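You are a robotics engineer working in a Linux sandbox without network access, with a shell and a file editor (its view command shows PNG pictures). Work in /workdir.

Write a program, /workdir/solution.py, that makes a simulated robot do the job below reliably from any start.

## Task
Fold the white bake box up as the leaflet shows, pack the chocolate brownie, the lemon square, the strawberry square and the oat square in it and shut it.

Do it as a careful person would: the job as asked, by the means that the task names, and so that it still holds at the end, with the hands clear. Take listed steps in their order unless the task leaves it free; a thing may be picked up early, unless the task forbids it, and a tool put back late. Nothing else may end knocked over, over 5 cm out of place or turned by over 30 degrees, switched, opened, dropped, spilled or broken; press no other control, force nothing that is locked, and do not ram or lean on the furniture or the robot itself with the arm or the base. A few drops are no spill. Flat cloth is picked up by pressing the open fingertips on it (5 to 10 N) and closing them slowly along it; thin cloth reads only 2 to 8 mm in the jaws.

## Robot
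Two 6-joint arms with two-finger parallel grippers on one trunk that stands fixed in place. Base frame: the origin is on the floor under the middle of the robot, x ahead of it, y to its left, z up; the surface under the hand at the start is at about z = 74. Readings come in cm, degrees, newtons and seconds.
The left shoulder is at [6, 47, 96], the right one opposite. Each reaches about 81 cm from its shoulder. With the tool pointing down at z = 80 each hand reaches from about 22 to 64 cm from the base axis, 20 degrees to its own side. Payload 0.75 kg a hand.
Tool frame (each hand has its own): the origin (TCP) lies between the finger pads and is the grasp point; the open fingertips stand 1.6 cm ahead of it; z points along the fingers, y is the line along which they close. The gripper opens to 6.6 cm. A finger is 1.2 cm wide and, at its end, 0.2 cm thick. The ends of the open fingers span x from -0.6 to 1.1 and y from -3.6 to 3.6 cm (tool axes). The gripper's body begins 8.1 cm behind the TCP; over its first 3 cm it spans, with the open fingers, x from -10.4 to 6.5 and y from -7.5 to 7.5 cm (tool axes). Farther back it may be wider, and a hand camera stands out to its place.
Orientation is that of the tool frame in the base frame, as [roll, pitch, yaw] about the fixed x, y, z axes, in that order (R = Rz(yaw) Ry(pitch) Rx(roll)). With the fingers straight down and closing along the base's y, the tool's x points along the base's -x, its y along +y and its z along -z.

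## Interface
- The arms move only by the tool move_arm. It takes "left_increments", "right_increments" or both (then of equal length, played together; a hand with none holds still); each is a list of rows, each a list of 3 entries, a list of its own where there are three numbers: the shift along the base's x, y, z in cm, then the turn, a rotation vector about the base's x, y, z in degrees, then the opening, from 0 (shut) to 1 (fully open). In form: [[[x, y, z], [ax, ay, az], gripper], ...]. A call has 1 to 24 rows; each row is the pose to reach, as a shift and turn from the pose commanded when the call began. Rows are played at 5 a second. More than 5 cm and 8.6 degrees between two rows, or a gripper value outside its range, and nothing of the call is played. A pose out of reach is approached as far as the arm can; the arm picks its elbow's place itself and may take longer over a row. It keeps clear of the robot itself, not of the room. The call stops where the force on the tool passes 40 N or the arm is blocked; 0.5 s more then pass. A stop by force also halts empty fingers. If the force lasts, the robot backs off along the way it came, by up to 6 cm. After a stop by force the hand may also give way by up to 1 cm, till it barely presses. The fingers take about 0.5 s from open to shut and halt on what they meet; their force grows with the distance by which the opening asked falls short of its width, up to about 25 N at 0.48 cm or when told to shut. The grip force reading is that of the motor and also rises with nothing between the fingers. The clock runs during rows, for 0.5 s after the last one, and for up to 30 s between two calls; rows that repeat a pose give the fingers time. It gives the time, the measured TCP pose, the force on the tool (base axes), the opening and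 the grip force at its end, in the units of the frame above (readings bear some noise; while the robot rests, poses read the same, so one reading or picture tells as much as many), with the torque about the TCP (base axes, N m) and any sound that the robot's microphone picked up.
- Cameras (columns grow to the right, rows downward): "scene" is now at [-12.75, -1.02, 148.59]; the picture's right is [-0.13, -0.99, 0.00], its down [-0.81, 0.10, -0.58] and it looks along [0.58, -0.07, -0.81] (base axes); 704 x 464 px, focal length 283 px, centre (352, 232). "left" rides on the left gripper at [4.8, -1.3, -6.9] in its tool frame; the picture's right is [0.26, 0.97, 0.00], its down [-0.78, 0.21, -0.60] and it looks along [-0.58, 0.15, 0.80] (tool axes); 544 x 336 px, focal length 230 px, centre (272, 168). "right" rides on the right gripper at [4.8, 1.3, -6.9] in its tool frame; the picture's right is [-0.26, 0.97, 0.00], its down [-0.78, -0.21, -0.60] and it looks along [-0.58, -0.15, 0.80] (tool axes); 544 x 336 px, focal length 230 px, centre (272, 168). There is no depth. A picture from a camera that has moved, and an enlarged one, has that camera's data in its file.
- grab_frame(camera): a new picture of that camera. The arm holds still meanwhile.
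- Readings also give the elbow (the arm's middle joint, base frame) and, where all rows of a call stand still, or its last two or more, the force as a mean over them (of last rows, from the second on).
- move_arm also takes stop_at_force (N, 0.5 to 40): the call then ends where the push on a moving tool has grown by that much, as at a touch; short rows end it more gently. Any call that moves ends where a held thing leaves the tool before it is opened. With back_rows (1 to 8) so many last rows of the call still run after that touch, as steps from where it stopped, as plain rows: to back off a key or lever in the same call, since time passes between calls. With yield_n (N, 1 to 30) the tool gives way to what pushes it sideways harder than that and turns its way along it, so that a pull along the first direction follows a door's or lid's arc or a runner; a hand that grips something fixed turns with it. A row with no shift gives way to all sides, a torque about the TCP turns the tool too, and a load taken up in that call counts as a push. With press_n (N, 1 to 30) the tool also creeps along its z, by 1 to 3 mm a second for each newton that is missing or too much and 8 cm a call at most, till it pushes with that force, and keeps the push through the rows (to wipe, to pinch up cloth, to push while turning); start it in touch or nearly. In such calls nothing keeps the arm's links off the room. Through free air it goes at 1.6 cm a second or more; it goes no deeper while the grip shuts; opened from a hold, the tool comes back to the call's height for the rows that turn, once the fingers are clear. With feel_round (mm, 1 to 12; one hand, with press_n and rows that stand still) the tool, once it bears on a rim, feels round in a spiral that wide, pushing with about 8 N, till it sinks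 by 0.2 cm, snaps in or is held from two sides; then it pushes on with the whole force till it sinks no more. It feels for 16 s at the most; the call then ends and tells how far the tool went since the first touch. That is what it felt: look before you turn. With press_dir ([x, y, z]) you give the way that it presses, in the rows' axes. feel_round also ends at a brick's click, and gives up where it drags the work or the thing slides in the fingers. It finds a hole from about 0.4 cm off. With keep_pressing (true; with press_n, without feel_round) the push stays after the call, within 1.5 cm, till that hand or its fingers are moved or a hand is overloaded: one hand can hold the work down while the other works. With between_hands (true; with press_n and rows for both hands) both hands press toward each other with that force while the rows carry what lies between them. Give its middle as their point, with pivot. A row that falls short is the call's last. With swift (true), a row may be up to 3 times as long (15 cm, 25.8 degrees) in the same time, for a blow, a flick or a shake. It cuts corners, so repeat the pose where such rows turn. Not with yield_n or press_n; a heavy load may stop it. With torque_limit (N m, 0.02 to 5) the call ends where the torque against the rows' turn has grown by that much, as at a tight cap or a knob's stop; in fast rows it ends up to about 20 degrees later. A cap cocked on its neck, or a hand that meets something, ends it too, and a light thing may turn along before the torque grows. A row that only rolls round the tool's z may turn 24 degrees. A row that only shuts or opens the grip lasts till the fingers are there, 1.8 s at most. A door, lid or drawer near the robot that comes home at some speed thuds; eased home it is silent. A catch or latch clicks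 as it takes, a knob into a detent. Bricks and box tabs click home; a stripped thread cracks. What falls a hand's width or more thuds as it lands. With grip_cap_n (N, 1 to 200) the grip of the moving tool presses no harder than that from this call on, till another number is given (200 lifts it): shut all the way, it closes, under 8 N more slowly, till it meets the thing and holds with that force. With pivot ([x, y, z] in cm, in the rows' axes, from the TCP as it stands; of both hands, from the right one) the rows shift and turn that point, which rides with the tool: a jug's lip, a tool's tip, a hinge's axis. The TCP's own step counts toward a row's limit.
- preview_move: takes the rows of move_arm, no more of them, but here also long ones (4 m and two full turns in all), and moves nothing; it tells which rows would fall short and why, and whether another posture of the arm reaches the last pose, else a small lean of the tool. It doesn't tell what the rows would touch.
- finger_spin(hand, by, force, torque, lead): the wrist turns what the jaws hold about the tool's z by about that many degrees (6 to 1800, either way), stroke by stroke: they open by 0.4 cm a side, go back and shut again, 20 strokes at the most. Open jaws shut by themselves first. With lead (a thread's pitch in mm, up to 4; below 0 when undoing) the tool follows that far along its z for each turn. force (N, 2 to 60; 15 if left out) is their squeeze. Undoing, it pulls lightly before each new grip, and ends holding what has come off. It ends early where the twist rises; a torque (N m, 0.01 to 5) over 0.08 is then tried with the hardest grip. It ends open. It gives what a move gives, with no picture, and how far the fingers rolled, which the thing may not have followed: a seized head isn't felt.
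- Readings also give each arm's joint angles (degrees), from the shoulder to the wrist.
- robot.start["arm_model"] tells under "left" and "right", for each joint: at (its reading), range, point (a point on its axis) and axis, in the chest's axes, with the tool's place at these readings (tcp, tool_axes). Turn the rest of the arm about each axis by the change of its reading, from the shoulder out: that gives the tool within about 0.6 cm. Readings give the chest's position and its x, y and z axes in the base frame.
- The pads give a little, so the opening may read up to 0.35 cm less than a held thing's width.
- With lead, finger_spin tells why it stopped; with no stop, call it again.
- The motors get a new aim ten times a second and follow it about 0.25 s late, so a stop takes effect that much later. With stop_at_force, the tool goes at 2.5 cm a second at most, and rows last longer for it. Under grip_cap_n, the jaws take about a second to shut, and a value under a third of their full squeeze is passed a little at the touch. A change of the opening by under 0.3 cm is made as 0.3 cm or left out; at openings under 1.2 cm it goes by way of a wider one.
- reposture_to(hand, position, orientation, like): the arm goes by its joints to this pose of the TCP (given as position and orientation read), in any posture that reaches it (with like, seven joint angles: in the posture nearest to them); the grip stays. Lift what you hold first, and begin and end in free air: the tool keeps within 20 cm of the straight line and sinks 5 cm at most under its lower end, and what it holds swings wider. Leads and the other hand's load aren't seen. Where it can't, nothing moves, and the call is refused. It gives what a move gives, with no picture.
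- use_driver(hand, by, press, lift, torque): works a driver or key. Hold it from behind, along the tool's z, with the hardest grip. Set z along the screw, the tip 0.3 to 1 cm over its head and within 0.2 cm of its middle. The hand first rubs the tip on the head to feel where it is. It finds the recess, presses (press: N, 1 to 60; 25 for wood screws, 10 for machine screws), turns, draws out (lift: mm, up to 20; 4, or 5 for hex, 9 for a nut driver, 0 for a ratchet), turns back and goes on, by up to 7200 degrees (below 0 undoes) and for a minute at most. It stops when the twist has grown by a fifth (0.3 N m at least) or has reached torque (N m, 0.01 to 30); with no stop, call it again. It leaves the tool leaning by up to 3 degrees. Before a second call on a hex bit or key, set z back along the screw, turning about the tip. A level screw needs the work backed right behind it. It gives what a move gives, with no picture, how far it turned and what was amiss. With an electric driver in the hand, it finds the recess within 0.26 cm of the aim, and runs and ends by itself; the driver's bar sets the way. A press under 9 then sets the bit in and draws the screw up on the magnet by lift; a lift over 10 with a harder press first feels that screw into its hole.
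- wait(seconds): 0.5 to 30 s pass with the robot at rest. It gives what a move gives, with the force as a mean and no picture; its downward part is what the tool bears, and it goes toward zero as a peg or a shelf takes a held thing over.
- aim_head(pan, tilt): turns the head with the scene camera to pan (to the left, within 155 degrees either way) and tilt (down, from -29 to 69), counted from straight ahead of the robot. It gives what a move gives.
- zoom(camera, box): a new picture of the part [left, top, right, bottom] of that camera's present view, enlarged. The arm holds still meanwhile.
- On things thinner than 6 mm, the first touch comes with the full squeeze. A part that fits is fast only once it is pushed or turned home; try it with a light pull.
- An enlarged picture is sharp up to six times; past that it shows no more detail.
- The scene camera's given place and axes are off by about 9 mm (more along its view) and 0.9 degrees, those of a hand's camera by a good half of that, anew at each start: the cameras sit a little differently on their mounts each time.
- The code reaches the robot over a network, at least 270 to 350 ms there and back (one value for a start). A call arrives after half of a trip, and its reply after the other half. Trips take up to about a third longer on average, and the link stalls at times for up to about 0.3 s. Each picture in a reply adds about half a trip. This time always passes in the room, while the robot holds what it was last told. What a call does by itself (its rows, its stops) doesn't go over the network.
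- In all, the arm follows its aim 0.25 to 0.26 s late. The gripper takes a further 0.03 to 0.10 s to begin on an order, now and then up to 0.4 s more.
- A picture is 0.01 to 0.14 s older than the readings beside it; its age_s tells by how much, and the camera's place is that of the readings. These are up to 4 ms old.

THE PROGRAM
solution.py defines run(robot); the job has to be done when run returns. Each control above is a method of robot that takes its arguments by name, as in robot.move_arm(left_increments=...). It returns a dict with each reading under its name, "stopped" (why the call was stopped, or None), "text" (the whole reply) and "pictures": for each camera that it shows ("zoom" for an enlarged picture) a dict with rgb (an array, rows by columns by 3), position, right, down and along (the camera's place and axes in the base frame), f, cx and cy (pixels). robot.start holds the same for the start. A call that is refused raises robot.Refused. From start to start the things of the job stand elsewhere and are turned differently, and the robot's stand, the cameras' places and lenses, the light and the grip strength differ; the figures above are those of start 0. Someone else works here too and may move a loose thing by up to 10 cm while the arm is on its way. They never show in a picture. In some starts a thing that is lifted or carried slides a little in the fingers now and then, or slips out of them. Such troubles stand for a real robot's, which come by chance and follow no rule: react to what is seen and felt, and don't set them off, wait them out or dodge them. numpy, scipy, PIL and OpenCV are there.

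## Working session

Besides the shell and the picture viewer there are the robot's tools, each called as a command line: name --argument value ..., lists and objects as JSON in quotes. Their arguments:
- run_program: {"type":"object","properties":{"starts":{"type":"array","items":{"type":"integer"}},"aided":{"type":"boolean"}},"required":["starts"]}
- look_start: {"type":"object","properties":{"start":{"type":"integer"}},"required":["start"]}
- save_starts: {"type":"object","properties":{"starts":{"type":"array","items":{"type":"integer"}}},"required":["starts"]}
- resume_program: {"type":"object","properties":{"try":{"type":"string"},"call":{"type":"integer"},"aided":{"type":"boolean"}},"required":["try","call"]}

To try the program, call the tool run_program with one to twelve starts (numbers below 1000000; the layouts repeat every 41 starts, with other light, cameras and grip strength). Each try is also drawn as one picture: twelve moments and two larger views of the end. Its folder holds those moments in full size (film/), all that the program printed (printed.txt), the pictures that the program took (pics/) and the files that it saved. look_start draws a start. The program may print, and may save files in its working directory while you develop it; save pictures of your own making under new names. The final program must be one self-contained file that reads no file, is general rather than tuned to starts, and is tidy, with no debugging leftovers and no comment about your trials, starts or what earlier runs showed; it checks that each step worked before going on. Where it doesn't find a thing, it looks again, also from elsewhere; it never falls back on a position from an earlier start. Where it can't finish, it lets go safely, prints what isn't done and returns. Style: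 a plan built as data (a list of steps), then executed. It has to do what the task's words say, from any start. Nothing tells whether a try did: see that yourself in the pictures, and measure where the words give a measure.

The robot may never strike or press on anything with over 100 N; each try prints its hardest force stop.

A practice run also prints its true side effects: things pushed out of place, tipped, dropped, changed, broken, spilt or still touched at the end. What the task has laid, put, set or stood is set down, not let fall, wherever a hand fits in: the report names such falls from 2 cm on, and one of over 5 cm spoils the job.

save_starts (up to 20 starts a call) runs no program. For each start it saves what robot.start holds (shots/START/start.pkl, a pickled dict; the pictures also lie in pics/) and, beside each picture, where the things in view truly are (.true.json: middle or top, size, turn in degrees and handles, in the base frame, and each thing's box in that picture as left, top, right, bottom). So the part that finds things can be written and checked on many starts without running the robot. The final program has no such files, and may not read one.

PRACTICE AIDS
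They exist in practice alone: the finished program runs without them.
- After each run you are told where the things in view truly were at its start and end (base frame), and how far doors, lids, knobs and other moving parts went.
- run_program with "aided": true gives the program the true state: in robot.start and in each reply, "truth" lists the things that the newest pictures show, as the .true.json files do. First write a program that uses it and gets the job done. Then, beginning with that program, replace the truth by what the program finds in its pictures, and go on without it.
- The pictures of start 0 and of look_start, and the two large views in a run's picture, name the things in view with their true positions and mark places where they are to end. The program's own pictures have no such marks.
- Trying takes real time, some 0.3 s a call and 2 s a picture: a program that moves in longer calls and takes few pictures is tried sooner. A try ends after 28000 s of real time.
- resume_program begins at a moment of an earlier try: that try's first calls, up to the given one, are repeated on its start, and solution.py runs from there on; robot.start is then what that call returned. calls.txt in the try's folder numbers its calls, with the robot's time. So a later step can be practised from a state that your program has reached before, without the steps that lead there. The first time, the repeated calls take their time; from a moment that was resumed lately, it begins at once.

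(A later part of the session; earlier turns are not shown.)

```bash
cd /workdir && ls && wc -l src/*.py && cat mk.sh && cat exp.py && ls runs | tail -5
```

```text
__pycache__
calfit.pkl
dv.py
exp.py
kin.py
last.sh
ld.py
lib1.py
main.py
mk.sh
mock.py
mont.py
old
pics
roll.py
runs
shots
solution.py
src
start0
sub.py
t1.py
t10.py
t11.py
t12.py
t13.py
t14.py
t15.py
t16.py
t2.py
t3.py
t4.py
t5.py
t6.py
t7.py
t8.py
t9.py
util.py
vis.py
   177 src/a_base.py
   114 src/b_box.py
   316 src/c_sight.py
   116 src/c_taste.py
   209 src/d_rig.py
    91 src/dev.py
   405 src/e_work.py
   367 src/f_fold.py
   147 src/g_lid.py
   157 src/h_pack.py
    85 src/z_plan.py
  2184 total
#!/bin/bash
cd /workdir; cat src/[a-z]_*.py src/dev.py ${1:-exp.py} > solution.py; python3 -m py_compile solution.py

085_start4
086_start4
087_start0
087_start3
087_start4
```

```bash
cd /workdir && cat src/a_base.py src/b_box.py
```

```text
"""Fold the white bake box, pack the four cakes in it and shut it.

Lengths are in cm, forces in N, joint values and rotation vectors in radians,
all other angles in degrees.
"""
import re
from contextlib import contextmanager, suppress
from dataclasses import dataclass, field, replace
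from functools import cache, partial
from itertools import permutations
from typing import Callable

import cv2
import numpy as np
from scipy.spatial.transform import Rotation

TABLE = 74.0
UP = np.array([0.0, 0.0, 1.0])


class Trouble(Exception):
    """A step has not worked."""


# --------------------------------------------------------------------------
# Rotations
# --------------------------------------------------------------------------

def unit(v):
    return v / (np.linalg.norm(v, axis=-1, keepdims=True) + 1e-12)


def rotation(vector):
    return Rotation.from_rotvec(vector).as_matrix()


def rotation_vector(R):
    return Rotation.from_matrix(R).as_rotvec()


def turn(axis, degrees):
    return rotation(unit(np.asarray(axis, float)) * np.radians(degrees))


def angle_between(A, B):
    return np.degrees(np.linalg.norm(rotation_vector(A @ B.T)))


def about_y(a):
    c, s = np.cos(a), np.sin(a)
    return np.array([[c, 0, s], [0, 1, 0], [-s, 0, c]])


def about_z(a):
    c, s = np.cos(a), np.sin(a)
    return np.array([[c, -s, 0], [s, c, 0], [0, 0, 1]])


def sine(degrees):
    return np.sin(np.radians(degrees))


def cosine(degrees):
    return np.cos(np.radians(degrees))


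def heading(degrees):
    return about_z(np.radians(degrees))[:, 0]


def bearing(v):
    return np.degrees(np.arctan2(v[1], v[0]))


def pointing_down(closing):
    """The tool's axes with the fingers straight down and closing along a level direction."""
    return np.column_stack([np.cross(UP, closing), closing, -UP])


def leaning(toward, degrees):
    """The turn that carries the wrist over toward a level direction."""
    return turn(np.cross(UP, toward), degrees)


# --------------------------------------------------------------------------
# The arms
# --------------------------------------------------------------------------

SIDE = {"left": 1, "right": -1}
UPPER_ARM, ELBOW_OFFSET, FOREARM, HAND = 30.585, np.radians(11.23), 30.0, 19.97
JOINT_LOW = np.radians([-175, -104, 2, -175, -105, -175])
JOINT_HIGH = np.radians([175, 70, 178, 175, 126, 175])
FULL_GAP = 6.6


def shoulder(hand):
    return np.array([6.0, 47.0 * SIDE[hand], 96.0])


def chain(hand, q):
    """The TCP, the tool's axes, and each joint's axis and a point on it."""
    s, root = SIDE[hand], shoulder(hand)
    waist = about_z(-s * q[0])
    elbow = root + waist @ about_y(q[1] + ELBOW_OFFSET)[:, 2] * UPPER_ARM
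    forearm = waist @ about_y(q[1] + q[2])
    wrist = elbow + forearm[:, 2] * FOREARM
    rolled = forearm @ about_z(-s * q[3])
    R = rolled @ about_y(q[4]) @ about_z(-s * q[5])
    axes = np.array([-s * UP, waist[:, 1], waist[:, 1], -s * forearm[:, 2], rolled[:, 1], -s * R[:, 2]])
    return wrist + R[:, 2] * HAND, R, axes, np.array([root, root, elbow, wrist, wrist, wrist])


def forward(hand, q):
    return chain(hand, q)[:2]


def inverse(hand, p, R, near=np.array([0, 0, 0, 0, 1.5, 0])):
    """The joint values for a tool pose, with the elbow up and the wrist nearest to a posture."""
    s, d = SIDE[hand], p - R[:, 2] * HAND - shoulder(hand)
    span = np.clip(np.linalg.norm(d), 1.0, UPPER_ARM + FOREARM - 1e-3)
    slope = np.arctan2(np.hypot(d[0], d[1]), d[2])
    q1 = -s * np.arctan2(d[1], d[0])
    q2 = slope - np.arccos((UPPER_ARM ** 2 + span ** 2 - FOREARM ** 2) / (2 * UPPER_ARM * span)) - ELBOW_OFFSET
    q3 = slope + np.arccos((FOREARM ** 2 + span ** 2 - UPPER_ARM ** 2) / (2 * FOREARM * span)) - q2
    M = (about_z(-s * q1) @ about_y(q2 + q3)).T @ R
    bend, roll, spin = np.arccos(np.clip(M[2, 2], -1, 1)), np.arctan2(M[1, 2], M[0, 2]), np.arctan2(M[2, 1], -M[2, 0])
    wrists = np.array([[-s * roll, bend, -s * spin], [-s * (roll + np.pi), -bend, -s * (spin + np.pi)]])
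    change = (wrists - near[3:] + np.pi) % (2 * np.pi) - np.pi
    return np.r_[q1, q2, q3, near[3:] + change[np.argmin(np.abs(change).sum(1))]]


def gravity_torques(hand, q):
    """What the links' weight puts on each joint, in N m."""
    tcp, _, axes, points = chain(hand, q)
    root, elbow, wrist = points[1:4]
    links = [(0.79, root + 0.7 * (elbow - root), 2), (0.32, elbow + 0.35 * (wrist - elbow), 3),
             (0.41, elbow + 0.83 * (wrist - elbow), 4), (0.115, wrist + 0.23 * (tcp - wrist), 5),
             (0.6, wrist + 0.65 * (tcp - wrist), 6)]
    torques = np.zeros(6)
    for mass, middle, joints in links:
        torques[:joints] -= 0.0981 * mass * np.cross(axes, middle - points)[:joints, 2]
    return torques


def fingertip(side, width):
    """A fingertip (side -1 or 1), or the point between them (0), in the tool's frame."""
    return np.array([0.25, side * width / 2, 1.6])


def finger_edges(side):
    """Points along the four edges of a finger (or of both, shut: side 0), from its tip, in the tool's axes."""
    return np.array([(x * (0.6 + 0.25 * h), y * (0.2 + 0.38 * h) * (y * side >= 0), -h)
                     for h in np.arange(0, 5.5, 0.1) for x in (-1, 1) for y in (-1, 1)])


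def hand_spheres(hand, width):
    """Balls (x, y, z, radius) that fill the gripper above its fingers, in the tool's frame."""
    balls = [(0, y, -9.8, 2.5) for y in (-5.4, -2.7, 0, 2.7, 5.4)]
    balls += [(0.2, s * (width / 2 + 1.3), -5.6, 2.4) for s in (-1, 1)]
    balls += [(0, 0, -13, 4), (0, 0, -16.5, 3.6), (0, 0, -20, 3.8), (-7.8, 0, -10.6, 3.2), (-4.2, 0, -12.5, 2.4),
              (5.0, -1.3 * SIDE[hand], -7.4, 1.8)]
    return np.array(balls, float)


def finger_spheres(width):
    return np.array([(0.25, s * (width / 2 + 0.5 * r), z, r) for s in (-1, 1)
                     for z, r in ((1.0, 0.6), (-0.2, 1.0), (-1.7, 1.5), (-3.4, 2.0))])


def arm_spheres(hand, q, width):
    """Balls that fill a whole arm, in the base frame; the fingers' eight come first."""
    tcp, R, _, points = chain(hand, q)
    balls = np.vstack([finger_spheres(width), hand_spheres(hand, width)])
    balls[:, :3] = balls[:, :3] @ R.T + tcp
    links = [np.c_[np.linspace(a, b, 8), np.full(8, r)] for a, b, r in ((*points[2:4], 4.0), (*points[1:3], 5.0))]
    return np.vstack([balls, *links])


# --------------------------------------------------------------------------
# The box: x runs across it, y from its front to the lid, the origin lies
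# under the middle of its floor
# --------------------------------------------------------------------------

CARD = 0.3


@dataclass
class Panel:
    """A part of the flat blank."""
    parent: str     # the panel that it hangs on
    crease: tuple   # the middle of that crease
    out: tuple      # the way from the crease to the panel's far edge
    outline: list
    cut: list       # which sides of the outline are cut edges

    def __post_init__(self):
        self.crease, self.out = np.array([*self.crease, 0.0]), np.array([*self.out, 0.0])
        self.outline = np.array(self.outline, float)
        self.axis = np.cross(self.out, UP)
        self.length = ((self.outline - self.crease[:2]) @ self.out[:2]).max()
        self.hull = cv2.convexHull(np.float32(self.outline))[:, 0].astype(float)
        self.normals = unit(np.roll(self.hull, -1, 0) - self.hull)[:, ::-1] * [1, -1]

    def beyond(self, points):
        """How far points of the panel's plane lie outside it; less than zero inside."""
        return (points[:, :2] @ self.normals.T - (self.hull * self.normals).sum(1)).max(1)


def blank_panels():
    def whole(half):
        return half + [(-x, y) for x, y in half[::-1]]

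    inner = [(7.9, -14.25), (7.65, -18.9), (6.2, -18.9), (6.0, -19.2), (3.0, -19.2), (2.8, -18.9)]
    panels = {
        "floor": Panel(None, (0, 0), (0, 1), whole([(8.15, -8.65), (8.15, 8.65)]), []),
        "front wall": Panel("floor", (0, -8.65), (0, -1), whole([(8.3, -8.65), (8.3, -13.55)]), [0, 2]),
        "wall top": Panel("front wall", (0, -13.55), (0, -1), whole([(7.9, -13.55), (7.9, -14.25)]), []),
        "inner wall": Panel("wall top", (0, -14.25), (0, -1), whole(inner), [0, 1, 3, 5, 7, 9, 10]),
        "back wall": Panel("floor", (0, 8.65), (0, 1), whole([(8.15, 8.65), (8.15, 13.65)]), [0, 2]),
        "lid": Panel("back wall", (0, 13.65), (0, 1), whole([(7.75, 13.65), (7.75, 29.95)]), []),
        "lid flap": Panel("lid", (0, 29.95), (0, 1), whole([(7.25, 29.95), (6.05, 34.05)]), [0, 1, 2]),
    }
    side = [(8.15, -8.4), (13, -8.4), (13, 8.4), (8.15, 8.4)]
    front_ear = [(8.5, -8.4), (8.5, -14.25), (11.9, -14.25), (12.85, -12.2), (12.85, -8.4)]
    back_ear = [(8.5, 8.4), (8.5, 14.1), (11.9, 14.1), (12.85, 12.1), (12.85, 8.4)]
    wing = [(7.75, 14.3), (8.6, 14.4), (9.3, 14.9), (10.3, 15.9), (11.8, 18.8), (11.8, 27.7), (7.75, 29.3)]
    for name, s in (("left", -1), ("right", 1)):
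        flip = np.array([s, 1])
        panels[f"{name} side"] = Panel("floor", (8.15 * s, 0), (s, 0), side * flip, [1])
        panels[f"{name} front ear"] = Panel(f"{name} side", (10.7 * s, -8.4), (0, -1), front_ear * flip, [0, 1, 2, 3])
        panels[f"{name} back ear"] = Panel(f"{name} side", (10.7 * s, 8.4), (0, 1), back_ear * flip, [0, 1, 2, 3])
        panels[f"{name} lid wing"] = Panel("lid", (7.75 * s, 23.2), (s, 0), wing * flip, [2, 3, 4, 5])
    return panels


def edge_points(spacing=0.4):
    """Points along the panels' outlines and the slots: place, outward direction, panel, and whether it is cut there."""
    points = []
    for number, panel in enumerate(PANELS.values()):
        for k, (a, b) in enumerate(zip(panel.outline, np.roll(panel.outline, -1, 0))):
            length = np.linalg.norm(b - a)
            out = np.array([b[1] - a[1], a[0] - b[0]]) / length
            out *= np.sign(out @ (a - panel.outline.mean(0)))
            for u in np.linspace(0.2, length - 0.2, int(length / spacing)):
                points.append((*(a + (b - a) * u / length), 0, *out, 0, number, k in panel.cut))
    for x in np.arange(3.0, 6.1, spacing):
        points += [(s * x, y, 0, 0, out, 0, 0, True) for s in (-1, 1) for y, out in ((-7.7, -1), (-8.15, 1))]
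    points = np.array(points)
    return points[:, :3], points[:, 3:6], points[:, 6].astype(int), points[:, 7].astype(bool)


def springs_back_to(angle):
    """Where a crease comes to rest that was bent this far."""
    return 0.59 * angle - 7


def lineage(name):
    return [name] + lineage(PANELS[name].parent) if name else []


PANELS = blank_panels()
NUMBER = {name: k for k, name in enumerate(PANELS)}
CARRIES = np.array([[other in lineage(name) for other in PANELS] for name in PANELS])
PANELS_ON = {name: [other for other, panel in PANELS.items() if panel.parent == name] for name in PANELS}
EDGE_POINT, EDGE_OUT, EDGE_PANEL, EDGE_CUT = edge_points()


def panel_frames(folds):
    """Each panel's turn and shift from the flat blank's mid-plane into the box's frame."""
    R, t = np.tile(np.eye(3), (len(PANELS), 1, 1)), np.tile(UP * CARD / 2, (len(PANELS), 1))
    bends = rotation(np.array([p.axis for p in PANELS.values()]) * np.radians(folds)[:, None])
    for k, panel in enumerate(PANELS.values()):
        if panel.parent:
            j = NUMBER[panel.parent]
            R[k], t[k] = R[j] @ bends[k], t[j] + R[j] @ (panel.crease - bends[k] @ panel.crease)
    return R, t


def box_corners(folds):
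    """Each panel's corners in the box's frame."""
    return [panel.hull @ R[:, :2].T + t for panel, R, t in zip(PANELS.values(), *panel_frames(folds))]


def hidden_by_panels(points, owners, eye, frames):
    hidden = np.zeros(len(points), bool)
    for k, (panel, R, t) in enumerate(zip(PANELS.values(), *frames)):
        a, b = (eye - t) @ R, (points - t) @ R
        crossing = np.flatnonzero((a[2] * b[:, 2] < 0) & (owners != k))
        at = a[:2] + (b[crossing, :2] - a[:2]) * (a[2] / (a[2] - b[crossing, 2]))[:, None]
        hidden[crossing] |= panel.beyond(at) < 0
    return hidden
```

```bash
cd /workdir && cat src/c_sight.py src/c_taste.py
```

```text
# --------------------------------------------------------------------------
# Seeing the box
# --------------------------------------------------------------------------

FINGER_HULL = [(1.7, (-0.6, 0.9), (-0.1, 0.3)), (-3.8, (-1.9, 2.2), (-0.2, 2.3)), (-6.0, (-2.5, 2.6), (-1.0, 3.6))]


def sample(image, uv):
    if not uv.size:
        return np.zeros(uv.shape[:-1] + image.shape[2:], image.dtype)
    rows = np.float32(uv).reshape(len(uv), -1, 2)
    values = cv2.remap(image, rows[..., 0], rows[..., 1], cv2.INTER_LINEAR, borderMode=cv2.BORDER_REPLICATE)
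    return values.reshape(uv.shape[:-1] + image.shape[2:])


def whiteness(rgb):
    """The colour of a picture's whitest parts, and a map that is 1 on such card and 0 on wood and on cut edges."""
    soft = cv2.GaussianBlur(np.float32(rgb), (0, 0), 0.8)
    level = soft.min(2)
    white = np.median(soft[level >= np.percentile(level, 92)], 0) + 1
    return white, np.float32(2 * soft[..., 2] / white[2] - soft[..., 0] / white[0])


class Shot:
    """A picture, with its camera and with the arms as they stood."""

    def __init__(self, picture, hand, arms):
        self.hand, self.rgb = hand, picture["rgb"]
        self.f, self.centre = picture["f"], np.array([picture["cx"], picture["cy"]]) - 0.5
        self.R = Rotation.from_matrix(np.transpose([picture["right"], picture["down"], picture["along"]])).as_matrix()
        self.p = np.array(picture["position"], float)
        self.arms = {name: (arm.q_read, arm.width) for name, arm in arms.items()}
        self.white, self.card = whiteness(self.rgb)
        self.blocked = np.zeros(self.card.shape, np.uint8)
        if hand:
            tcp, R = forward(hand, arms[hand].q_read)
            self.R, self.p = R.T @ self.R, (self.p - tcp) @ R

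    def pixels(self, seen):
        """Where points that are given in the camera's frame lie in the picture."""
        return seen[..., :2] / np.maximum(seen[..., 2:], 0.5) * self.f + self.centre

    def rays(self, every):
        """The directions of a grid of pixels in the camera's frame."""
        v, u = np.mgrid[:self.card.shape[0]:every, :self.card.shape[1]:every] + (every - 1) / 2
        return unit(np.dstack([u - self.centre[0], v - self.centre[1], np.full(u.shape, self.f)]))

    def clear(self, uv):
        inside = (uv > 2).all(-1) & (uv < np.array(self.card.shape[::-1]) - 3).all(-1)
        return inside & (sample(self.blocked, uv) == 0)


class Sight:
    """One estimate, with its uncertainty, of the arms' and cameras' errors and of the box's place and folds.

    Each arm has six joint offsets and a turn and shift of its camera; the scene camera has a turn and shift.
    """
    PART = {"left": slice(0, 12), "right": slice(12, 24), "scene": slice(24, 30), "place": slice(30, 33),
            "folds": slice(33, 33 + len(PANELS))}

    def __init__(self):
        self.reset()

    def reset(self):
        arm = np.r_[np.radians([1, 1, 1, 3, 2, 3]), [0.006] * 3, [0.4] * 3]
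        spread = np.r_[arm, arm, [0.012] * 3, [0.8] * 3, 2, 2, 3, [0.01] * len(PANELS)]
        self.x, self.P = np.zeros(len(spread)), np.diag(spread ** 2)

    def offsets(self, hand):
        return self.x[self.PART[hand]][:6]

    @property
    def place(self):
        return self.x[self.PART["place"]].copy()

    @property
    def folds(self):
        return self.x[self.PART["folds"]].copy()

    def fold(self, name):
        return self.folds[NUMBER[name]]

    @property
    def doubtful(self):
        """Which folds are known only roughly."""
        return np.diag(self.P)[self.PART["folds"]] > 3.0 ** 2

    def forget(self, index, value, spread):
        self.x[index] = value
        self.P[index], self.P[:, index] = 0, 0
        self.P[index, index] = np.square(spread)

    def expect_place(self, place, spread):
        self.forget(np.r_[self.PART["place"]], place, [spread, spread, 2.5 * spread])

    def expect_fold(self, name, angle, spread):
        self.forget(self.PART["folds"].start + NUMBER[name], angle, spread)

    def doubt(self, names, spread):
        for name in names:
            self.expect_fold(name, self.fold(name), spread)

    def loosen(self, place, folds):
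        """Allow for at least this much change of the place and of every fold."""
        spread = np.sqrt(np.diag(self.P))
        self.expect_place(self.place, max(place, spread[self.PART["place"]][0]))
        self.forget(np.r_[self.PART["folds"]], self.folds, np.maximum(folds, spread[self.PART["folds"]]))

    def keep_errors(self):
        """Take the arms' and cameras' errors as known from now on."""
        index = np.arange(self.PART["place"].start)
        self.forget(index, self.x[index], np.full(len(index), 1e-5))

    @staticmethod
    def shake(shot):
        """How far a camera's turn and place stray from one shot to the next."""
        return np.array([0.002] * 3 + [0.04] * 3) * (1 if shot.hand else 0.05)

    def camera(self, shot, x=None):
        """The true axes and place of a shot's camera in the base frame."""
        x = self.x if x is None else x
        error = x[self.PART[shot.hand or "scene"]]
        if not shot.hand:
            return shot.R @ rotation(error[:3]), shot.p + shot.R @ error[3:]
        tcp, R = forward(shot.hand, shot.arms[shot.hand][0] + error[:6])
        return R @ rotation(error[6:9]) @ shot.R, tcp + R @ (shot.p + error[9:])

    def eye(self, shot, x):
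        """The same in the box's frame."""
        (R, p), place = self.camera(shot, x), x[self.PART["place"]]
        box = about_z(np.radians(place[2]))
        return box.T @ R, (p - [*place[:2], TABLE]) @ box

    def eye_slopes(self, shot, x):
        """How the camera's turn, its shift and the folds follow each entry of the estimate."""
        R, p = self.eye(shot, x)
        slopes = np.zeros((6 + len(PANELS), len(x)))
        slopes[6:, self.PART["folds"]] = np.eye(len(PANELS))
        for k in np.r_[self.PART[shot.hand or "scene"], self.PART["place"]]:
            moved, shifted = self.eye(shot, x + 1e-4 * np.eye(len(x))[k])
            slopes[:6, k] = np.r_[(R.T @ moved)[[2, 0, 1], [1, 2, 0]], shifted - p] / 1e-4
        return slopes

    def block_arms(self, shot):
        """Mark the parts of the picture that the robot covers."""
        R, p = self.camera(shot)
        shot.blocked[:] = 0
        for hand, (q, width) in shot.arms.items():
            q = q + self.offsets(hand)
            if hand == shot.hand:
                tcp, axes = forward(hand, q)
                for s in (-1, 1):
                    rings = [[(x, s * (y + width / 2), z) for x in xs for y in ys] for z, xs, ys in FINGER_HULL]
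                    for a, b in zip(rings, rings[1:]):
                        seen = (np.linspace(a, b, 6).reshape(-1, 3) @ axes.T + tcp - p) @ R
                        cv2.fillConvexPoly(shot.blocked, cv2.convexHull(np.int32(shot.pixels(seen))), 1)
                continue
            balls = arm_spheres(hand, q, width)
            seen = (balls[:, :3] - p) @ R
            tangent = np.sqrt(np.maximum((seen ** 2).sum(1) - (balls[:, 3] + 0.7) ** 2, 0))
            shot.blocked |= cv2.resize(np.uint8((shot.rays(4) @ seen.T > tangent).any(2)), shot.card.shape[::-1])
        shot.blocked = cv2.dilate(shot.blocked, np.ones((11, 11), np.uint8))

    @staticmethod
    def edges(p, frames):
        """The edge points on the faces that are turned toward an eye, and the panels' axes there."""
        turns, shifts = frames[0][EDGE_PANEL], frames[1][EDGE_PANEL]
        face = np.sign(((p - shifts) * turns[:, :, 2]).sum(1))
        return np.einsum("nij,nj->ni", turns, EDGE_POINT + np.outer(face, UP * CARD / 2)) + shifts, turns

    def outline(self, shot, R, p, folds):
        """The edge points, their pixels, the outward normals there, and which of them should show as edges."""
        frames = panel_frames(folds)
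        points, turns = self.edges(p, frames)
        out, rays = np.einsum("nij,nj->ni", turns, EDGE_OUT), unit(points - p)
        seen, along = (points - p) @ R, np.cross(out, turns[:, :, 2])
        uv, across = shot.pixels(seen), unit(np.cross(along, rays))
        across *= np.sign((across * out).sum(1))[:, None]
        normal = unit((shot.pixels(seen + 0.05 * along @ R) - uv)[:, ::-1] * [1, -1])
        normal *= np.sign((normal * (shot.pixels(seen + 0.05 * across @ R) - uv)).sum(1))[:, None]
        on_ground = ~hidden_by_panels(points + 0.14 * across + 40 * rays, -1, p, frames)
        shows_cut = EDGE_CUT & ((out * rays).sum(1) < -0.3)
        hidden = hidden_by_panels(points, EDGE_PANEL, p, frames) | (seen[:, 2] < 2)
        return points, uv, normal, (on_ground | shows_cut) & ~hidden

    def rough_fit(self, shot, x):
        """The likeliest of many guesses at where the camera stands to the box."""
        R, p = self.eye(shot, x)
        points, _, normal, shown = self.outline(shot, R, p, x[self.PART["folds"]])
        shown &= ~(CARRIES @ self.doubtful)[EDGE_PANEL]
        points, normal, slopes = points[shown], normal[shown], self.eye_slopes(shot, x)[:6]
        spread = slopes @ self.P @ slopes.T + np.diag(self.shake(shot) ** 2)
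        root, random = np.linalg.cholesky(spread), np.random.default_rng(0)
        pixels_per_cm, best = shot.f / np.linalg.norm(p), np.zeros(6)
        for scale, blur in ((1.2, 0.5), (0.4, 0.3), (0.15, 0.12)):
            soft = cv2.GaussianBlur(np.clip(shot.card, 0.1, 0.6), (0, 0), max(1.5, blur * pixels_per_cm))
            slope = np.dstack([cv2.Sobel(soft, -1, 1, 0), cv2.Sobel(soft, -1, 0, 1)])
            draws = np.vstack([best, best + scale * random.standard_normal((700, 6))])
            moves = draws @ root.T
            uv = shot.pixels((points - p - moves[:, None, 3:]) @ (R @ rotation(moves[:, :3])))
            score = (np.maximum(-(sample(slope, uv) * normal).sum(-1), 0) * shot.clear(uv)).sum(1)
            best = draws[np.argmax(score * (1 - 0.004 * (draws ** 2).sum(1)))]
        return x + self.P @ slopes.T @ np.linalg.solve(spread, root @ best)

    def evidence(self, shot, x):
        """For each edge point that should show, how plainly the card ends there (0 to 1); else not a number."""
        points, uv, normal, shown = self.outline(shot, *self.eye(shot, x), x[self.PART["folds"]])
        steps = np.linspace(-0.3, 0.3, 9) * shot.f / np.linalg.norm(self.eye(shot, x)[1])
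        profile = np.maximum(sample(shot.card, uv[:, None] + steps[:, None] * normal[:, None]), 0)
        drop = ((profile[:, :5] - profile[:, 4:]) / (profile[:, :5] + 0.15)) * [0.7, 0.9, 1, 0.9, 0.7]
        return np.where(shown & shot.clear(uv), np.clip(2.5 * drop.max(1) - 0.25, 0, 1), np.nan)

    def scan_folds(self, shot, x):
        """Try each doubtful fold through its range, from the floor outward."""
        unknown, x = self.doubtful, x.copy()
        for k in np.flatnonzero(unknown):
            unknown[k], index = False, self.PART["folds"].start + k
            counted = ~(CARRIES @ unknown)[EDGE_PANEL]
            draws = np.linspace(-2.5, 2.5, 51)
            angles, scores = self.x[index] + draws * np.sqrt(self.P[index, index]), -draws ** 2 / 2
            for i, x[index] in enumerate(angles):
                scores[i] += np.nansum(self.evidence(shot, x)[counted] - 0.4)
            x[index] = angles[np.argmax(scores)]
        return x

    def match(self, shot, x, reach):
        """Pair edge points with the steps from light to dark that lie within reach (pixels) of them."""
        _, uv, normal, shown = self.outline(shot, *self.eye(shot, x), x[self.PART["folds"]])
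        which = np.flatnonzero(shown & shot.clear(uv))
        uv, normal, steps = uv[which], normal[which], np.arange(-reach - 1, reach + 1.1, 0.5)
        profile = sample(shot.card, uv[:, None] + steps[:, None] * normal[:, None])
        drop, steps = profile[:, :-4] - profile[:, 4:], steps[2:-2]
        k = np.clip(np.argmax(drop * np.exp(-0.5 * (steps / reach) ** 2), 1), 1, len(steps) - 2)
        a, b, c = (drop[np.arange(len(k)), k + i] for i in (-1, 0, 1))
        offset = steps[k] + 0.5 * np.clip((a - c) / (2 * (a - 2 * b + c) - 1e-9), -1, 1)
        return which, uv + offset[:, None] * normal, normal, np.clip(b / 0.15, 0, 1) ** 2

    def equations(self, shot, x, matched, reach):
        """The normal equations of one shot's matches."""
        which, targets, normal, strength = matched
        (R, p), folds = self.eye(shot, x), x[self.PART["folds"]]
        turns, shifts = panel_frames(folds)
        points = self.edges(p, (turns, shifts))[0][which]
        seen = (points - p) @ R
        miss = ((shot.pixels(seen) - targets) * normal).sum(1)
        pull = shot.f / seen[:, 2:] * np.c_[normal, -(normal * seen[:, :2]).sum(1) / seen[:, 2]]
        axes = np.einsum("kij,kj->ki", turns, [panel.axis for panel in PANELS.values()])
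        creases = np.einsum("kij,kj->ki", turns, [panel.crease for panel in PANELS.values()]) + shifts
        swing = np.radians(np.cross(axes, points[:, None] - creases)) * CARRIES[EDGE_PANEL[which], :, None]
        J = np.c_[np.cross(pull, seen), -pull @ R.T, np.einsum("ni,nki->nk", pull @ R.T, swing)]
        noise = np.hypot(0.8, 0.04 * np.linalg.norm(pull, axis=1))
        weight = strength / (1 + (miss / (noise * reach / 4)) ** 2) ** 2
        A, b = J.T @ (J * (weight / noise ** 2)[:, None]), J.T @ (weight * miss / noise ** 2)
        loss = A[:, :6] @ np.linalg.inv(A[:6, :6] + np.diag(self.shake(shot) ** -2))
        slopes = self.eye_slopes(shot, x)
        return slopes.T @ (A - loss @ A[:6]) @ slopes, slopes.T @ (b - loss @ b[:6])

    def refine(self, shots, x):
        """The estimate that best fits the shots and what is known, and its uncertainty."""
        known = np.linalg.inv(self.P)
        for reach in (8, 6, 4, 4) if shots[-1].hand else (5, 4, 3):
            matches = [self.match(shot, x, reach) for shot in shots]
            for _ in range(2):
                parts = [self.equations(shot, x, m, reach) for shot, m in zip(shots, matches)]
                total = known + sum(part[0] for part in parts)
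                x = x - np.linalg.solve(total, known @ (x - self.x) + sum(part[1] for part in parts))
        return x, np.linalg.inv(total)

    def agreement(self, shot, x):
        """The share of the edges that are where an estimate has them."""
        evidence = self.evidence(shot, x)
        return np.nansum(evidence) / max(np.isfinite(evidence).sum(), 40)

    def see(self, shot):
        """Take a shot in, if the box is found in it."""
        x, P = self.refine([shot], self.scan_folds(shot, self.rough_fit(shot, self.x)))
        found = self.agreement(shot, x) > 0.6
        if found:
            self.x, self.P = x, (P + P.T) / 2
        return found

    def top_view(self, shot, height, x_range=(10, 90), y_range=(-70, 90)):
        """A level plane, two pixels to the cm and rows along the base's x: its places and their pixels in a shot."""
        R, p = self.camera(shot)
        x, y = np.meshgrid(np.arange(*x_range, 0.5), np.arange(*y_range, 0.5), indexing="ij")
        places = np.dstack([x, y, np.full(x.shape, height)])
        return places, shot.pixels((places - p) @ R)

    def search(self, shot):
        """Find the box anywhere on the table by its light shape on dark ground."""
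        places, uv = self.top_view(shot, TABLE)
        grey, clear = np.float32(sample(shot.rgb, uv).min(2)), shot.clear(uv)
        light = np.clip(3.5 * grey / np.percentile(grey[clear], 97) - 1.75, -0.5, 0.5) * clear
        ray, corners = np.array([*self.place[:2], TABLE]) - self.camera(shot)[1], box_corners(self.folds)

        def shape(yaw):
            turned = [part @ about_z(np.radians(yaw)).T for part in corners]
            return [part[:, :2] - part[:, 2:] * ray[:2] / ray[2] for part in turned]

        self.expect_place(best_match(light, places, shape, range(-90, 91, 2)), 1.0)


def best_match(likeness, places, shape, yaws):
    """Where and how turned a shape (polygons for a yaw) best covers the likely part of a top view, and no more."""
    best = (-np.inf, None)
    for yaw in yaws:
        mask = np.zeros((161, 161), np.uint8)
        for corners in shape(yaw):
            cv2.fillPoly(mask, [np.int32(np.round(corners[:, ::-1] * 2 + 80))], 1)
        rim = cv2.dilate(mask, np.ones((9, 9), np.uint8)) - mask
        score = cv2.filter2D(np.float32(likeness), -1, np.float32(mask / mask.sum() - rim / rim.sum()),
                             borderType=cv2.BORDER_CONSTANT)
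        at = np.unravel_index(np.argmax(score), score.shape)
        best = max(best, (score[at], (*places[at][:2], yaw)))
    return np.array(best[1])


# --------------------------------------------------------------------------
# Seeing the cakes, the slate and the table
# --------------------------------------------------------------------------

# Lightness, red over green and green over blue, as logarithms and against the white card.
TINTS = {"chocolate brownie": (-1.2, 0.35, 0.22), "lemon square": (-0.5, 0.13, 0.9),
         "strawberry square": (-0.5, 0.52, -0.1), "oat square": (-0.38, 0.16, 0.38)}
CAKE_WIDTH, CAKE_HEIGHT, SLATE_HEIGHT = 5.0, 2.0, 1.2
CAKE_CORNERS = np.array([(x, y, z) for x in (-1, 1) for y in (-1, 1) for z in (-1, 1)]) \
    * [CAKE_WIDTH / 2, CAKE_WIDTH / 2, CAKE_HEIGHT / 2]
PLAIN_FIT = 0.3
SLATE_HALF = np.array([5.5, 16.5])


def rectangle(low, high):
    return np.array([low, (high[0], low[1]), high, (low[0], high[1])], float)


def placed(points, place):
    """Level points of a thing's own frame when it stands at a place (x, y, yaw)."""
    return points @ about_z(np.radians(place[2]))[:2, :2].T + place[:2]


def outside(points, place, half):
    """How far points lie outside a rectangle; less than zero inside."""
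    return (abs((points[..., :2] - place[:2]) @ about_z(np.radians(place[2]))[:2, :2]) - half).max(-1)


def overlap(a, b):
    return cv2.intersectConvexConvex(np.float32(a), np.float32(b))[0] > 0


@dataclass(eq=False)
class Cake:
    middle: np.ndarray
    yaw: float = 0.0
    fit: float = 0.0    # how plainly its outline showed, from 0 to about 1

    @property
    def place(self):
        return np.array([*self.middle[:2], self.yaw])

    def outline(self):
        """Points round the cake at half its height."""
        corners = placed(rectangle([-CAKE_WIDTH / 2] * 2, [CAKE_WIDTH / 2] * 2), self.place)
        return np.insert(np.linspace(corners, np.roll(corners, 1, 0), 6).reshape(-1, 2), 2, self.middle[2], axis=1)

    def gap_to(self, points):
        """How far points stay from the cake."""
        beside = outside(points, self.place, CAKE_WIDTH / 2)
        return np.maximum(beside, points[..., 2] - self.middle[2] - CAKE_HEIGHT / 2)


def tint(rgb, white):
    r, g, b = np.moveaxis(np.log((np.float32(rgb) + 2) / np.float32(white)), -1, 0)
    return np.dstack([(r + g + b) / 3, r - g, g - b])


def fit_cake(sight, shot, white, middle, reach):
    """The block near a place whose outline best follows the steps of colour in a shot."""
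    (R, p), tints = sight.camera(shot), tint(cv2.GaussianBlur(shot.rgb, (0, 0), 0.8), white)
    looks = np.dstack([np.clip(2.5 * (tints[..., 1] + tints[..., 2]), 0.25, 1.1), 0.3 * tints[..., 0]])
    best, yaws = Cake(middle), np.arange(0, 90, 7.5)
    for step, span, spin in ((0.3, reach, 2.5), (0.12, 0.36, 1.0), (0.04, 0.12, 0.0)):
        soft = cv2.GaussianBlur(looks, (0, 0), max(0.6, 0.6 * step * shot.f / np.linalg.norm(middle - p)))
        grid = np.arange(-span, span + 0.01, step)
        middles, best = best.middle + np.array([(x, y, 0) for x in grid for y in grid]), Cake(best.middle)
        for yaw in yaws:
            corners = CAKE_CORNERS @ about_z(np.radians(yaw)).T
            seen = shot.pixels((corners + middles.mean(0) - p) @ R)
            ring = corners[cv2.convexHull(np.float32(seen), returnPoints=False)[:, 0]]
            outline = np.vstack([np.linspace(a, b, int(2 * np.linalg.norm(b - a)) + 2)[1:-1]
                                 for a, b in zip(ring, np.roll(ring, 1, 0))])
            inner, outer = (shot.pixels((middles[:, None] + outline * (1 + s * (0.04 + step / 4)) - p) @ R)
                            for s in (-1, 1))
            steps, clear = sample(soft, inner) - sample(soft, outer), shot.clear(outer)
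            fits = ((steps[..., 0] + abs(steps[..., 1])) * clear).sum(1) / np.maximum(clear.sum(1), 0.6 * len(outline))
            if fits.max() > best.fit:
                best = Cake(middles[np.argmax(fits)], yaw, fits.max())
        yaws = best.yaw + spin * np.arange(-3, 4)
    return best


def spot_cakes(sight, shot, white):
    """For each cake, the places in a wide shot where a patch of its colour stands out, likeliest first."""
    places, uv = sight.top_view(shot, TABLE + 2.7, (18, 80), (-62, 50))
    tints, clear, spots = tint(sample(shot.rgb, uv), white) * np.float32([0.35, 1, 1]), shot.clear(uv), {}
    patch = cv2.GaussianBlur(tints, (0, 0), 1.8)
    around = [np.roll(cv2.GaussianBlur(tints, (0, 0), 1.0), np.int32(np.round(8.6 * heading(a)[:2])), (0, 1))
              for a in range(0, 360, 30)]
    contrast = np.minimum(np.percentile(np.linalg.norm(around - patch, axis=-1), 25, axis=0), 0.3)
    for name, own in TINTS.items():
        score = np.where(clear, 1.5 * contrast - np.linalg.norm(patch - np.multiply(own, [0.35, 1, 1]), axis=-1), -9)
        peaks = (score == cv2.dilate(score, np.ones((11, 11)))) & (score > -0.1)
        spots[name] = places[peaks][np.argsort(-score[peaks])[:4]]
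    return spots


def find_slate(sight, shot, white):
    """The place of the grey board."""
    places, uv = sight.top_view(shot, TABLE + SLATE_HEIGHT, (18, 80), (-62, 30))
    rgb = sample(shot.rgb, uv) / white
    card = 2 * rgb[..., 2] - rgb[..., 0]
    grey = (np.clip(card / 0.1 - 0.8, 0, 1) - np.clip(card / 0.15 - 4.2, 0, 1) - 0.4) * shot.clear(uv)
    return best_match(grey, places, lambda yaw: [placed(rectangle(-SLATE_HALF, SLATE_HALF), [0, 0, yaw])],
                      range(0, 180, 2))


def find_table_edge(sight, shot, within):
    """The x of the table's near edge, or of where it goes out of sight, given an x that lies on the table."""
    places, uv = sight.top_view(shot, TABLE, (17, max(within, 22)), (0, 36))
    level = np.log(np.float32(sample(shot.rgb, uv)) + 8)
    steps = np.linalg.norm(level[2:] - level[:-2], axis=2) > 0.3
    return np.median(np.where(steps, places[1:-1, :, 0], 17).max(0))
```

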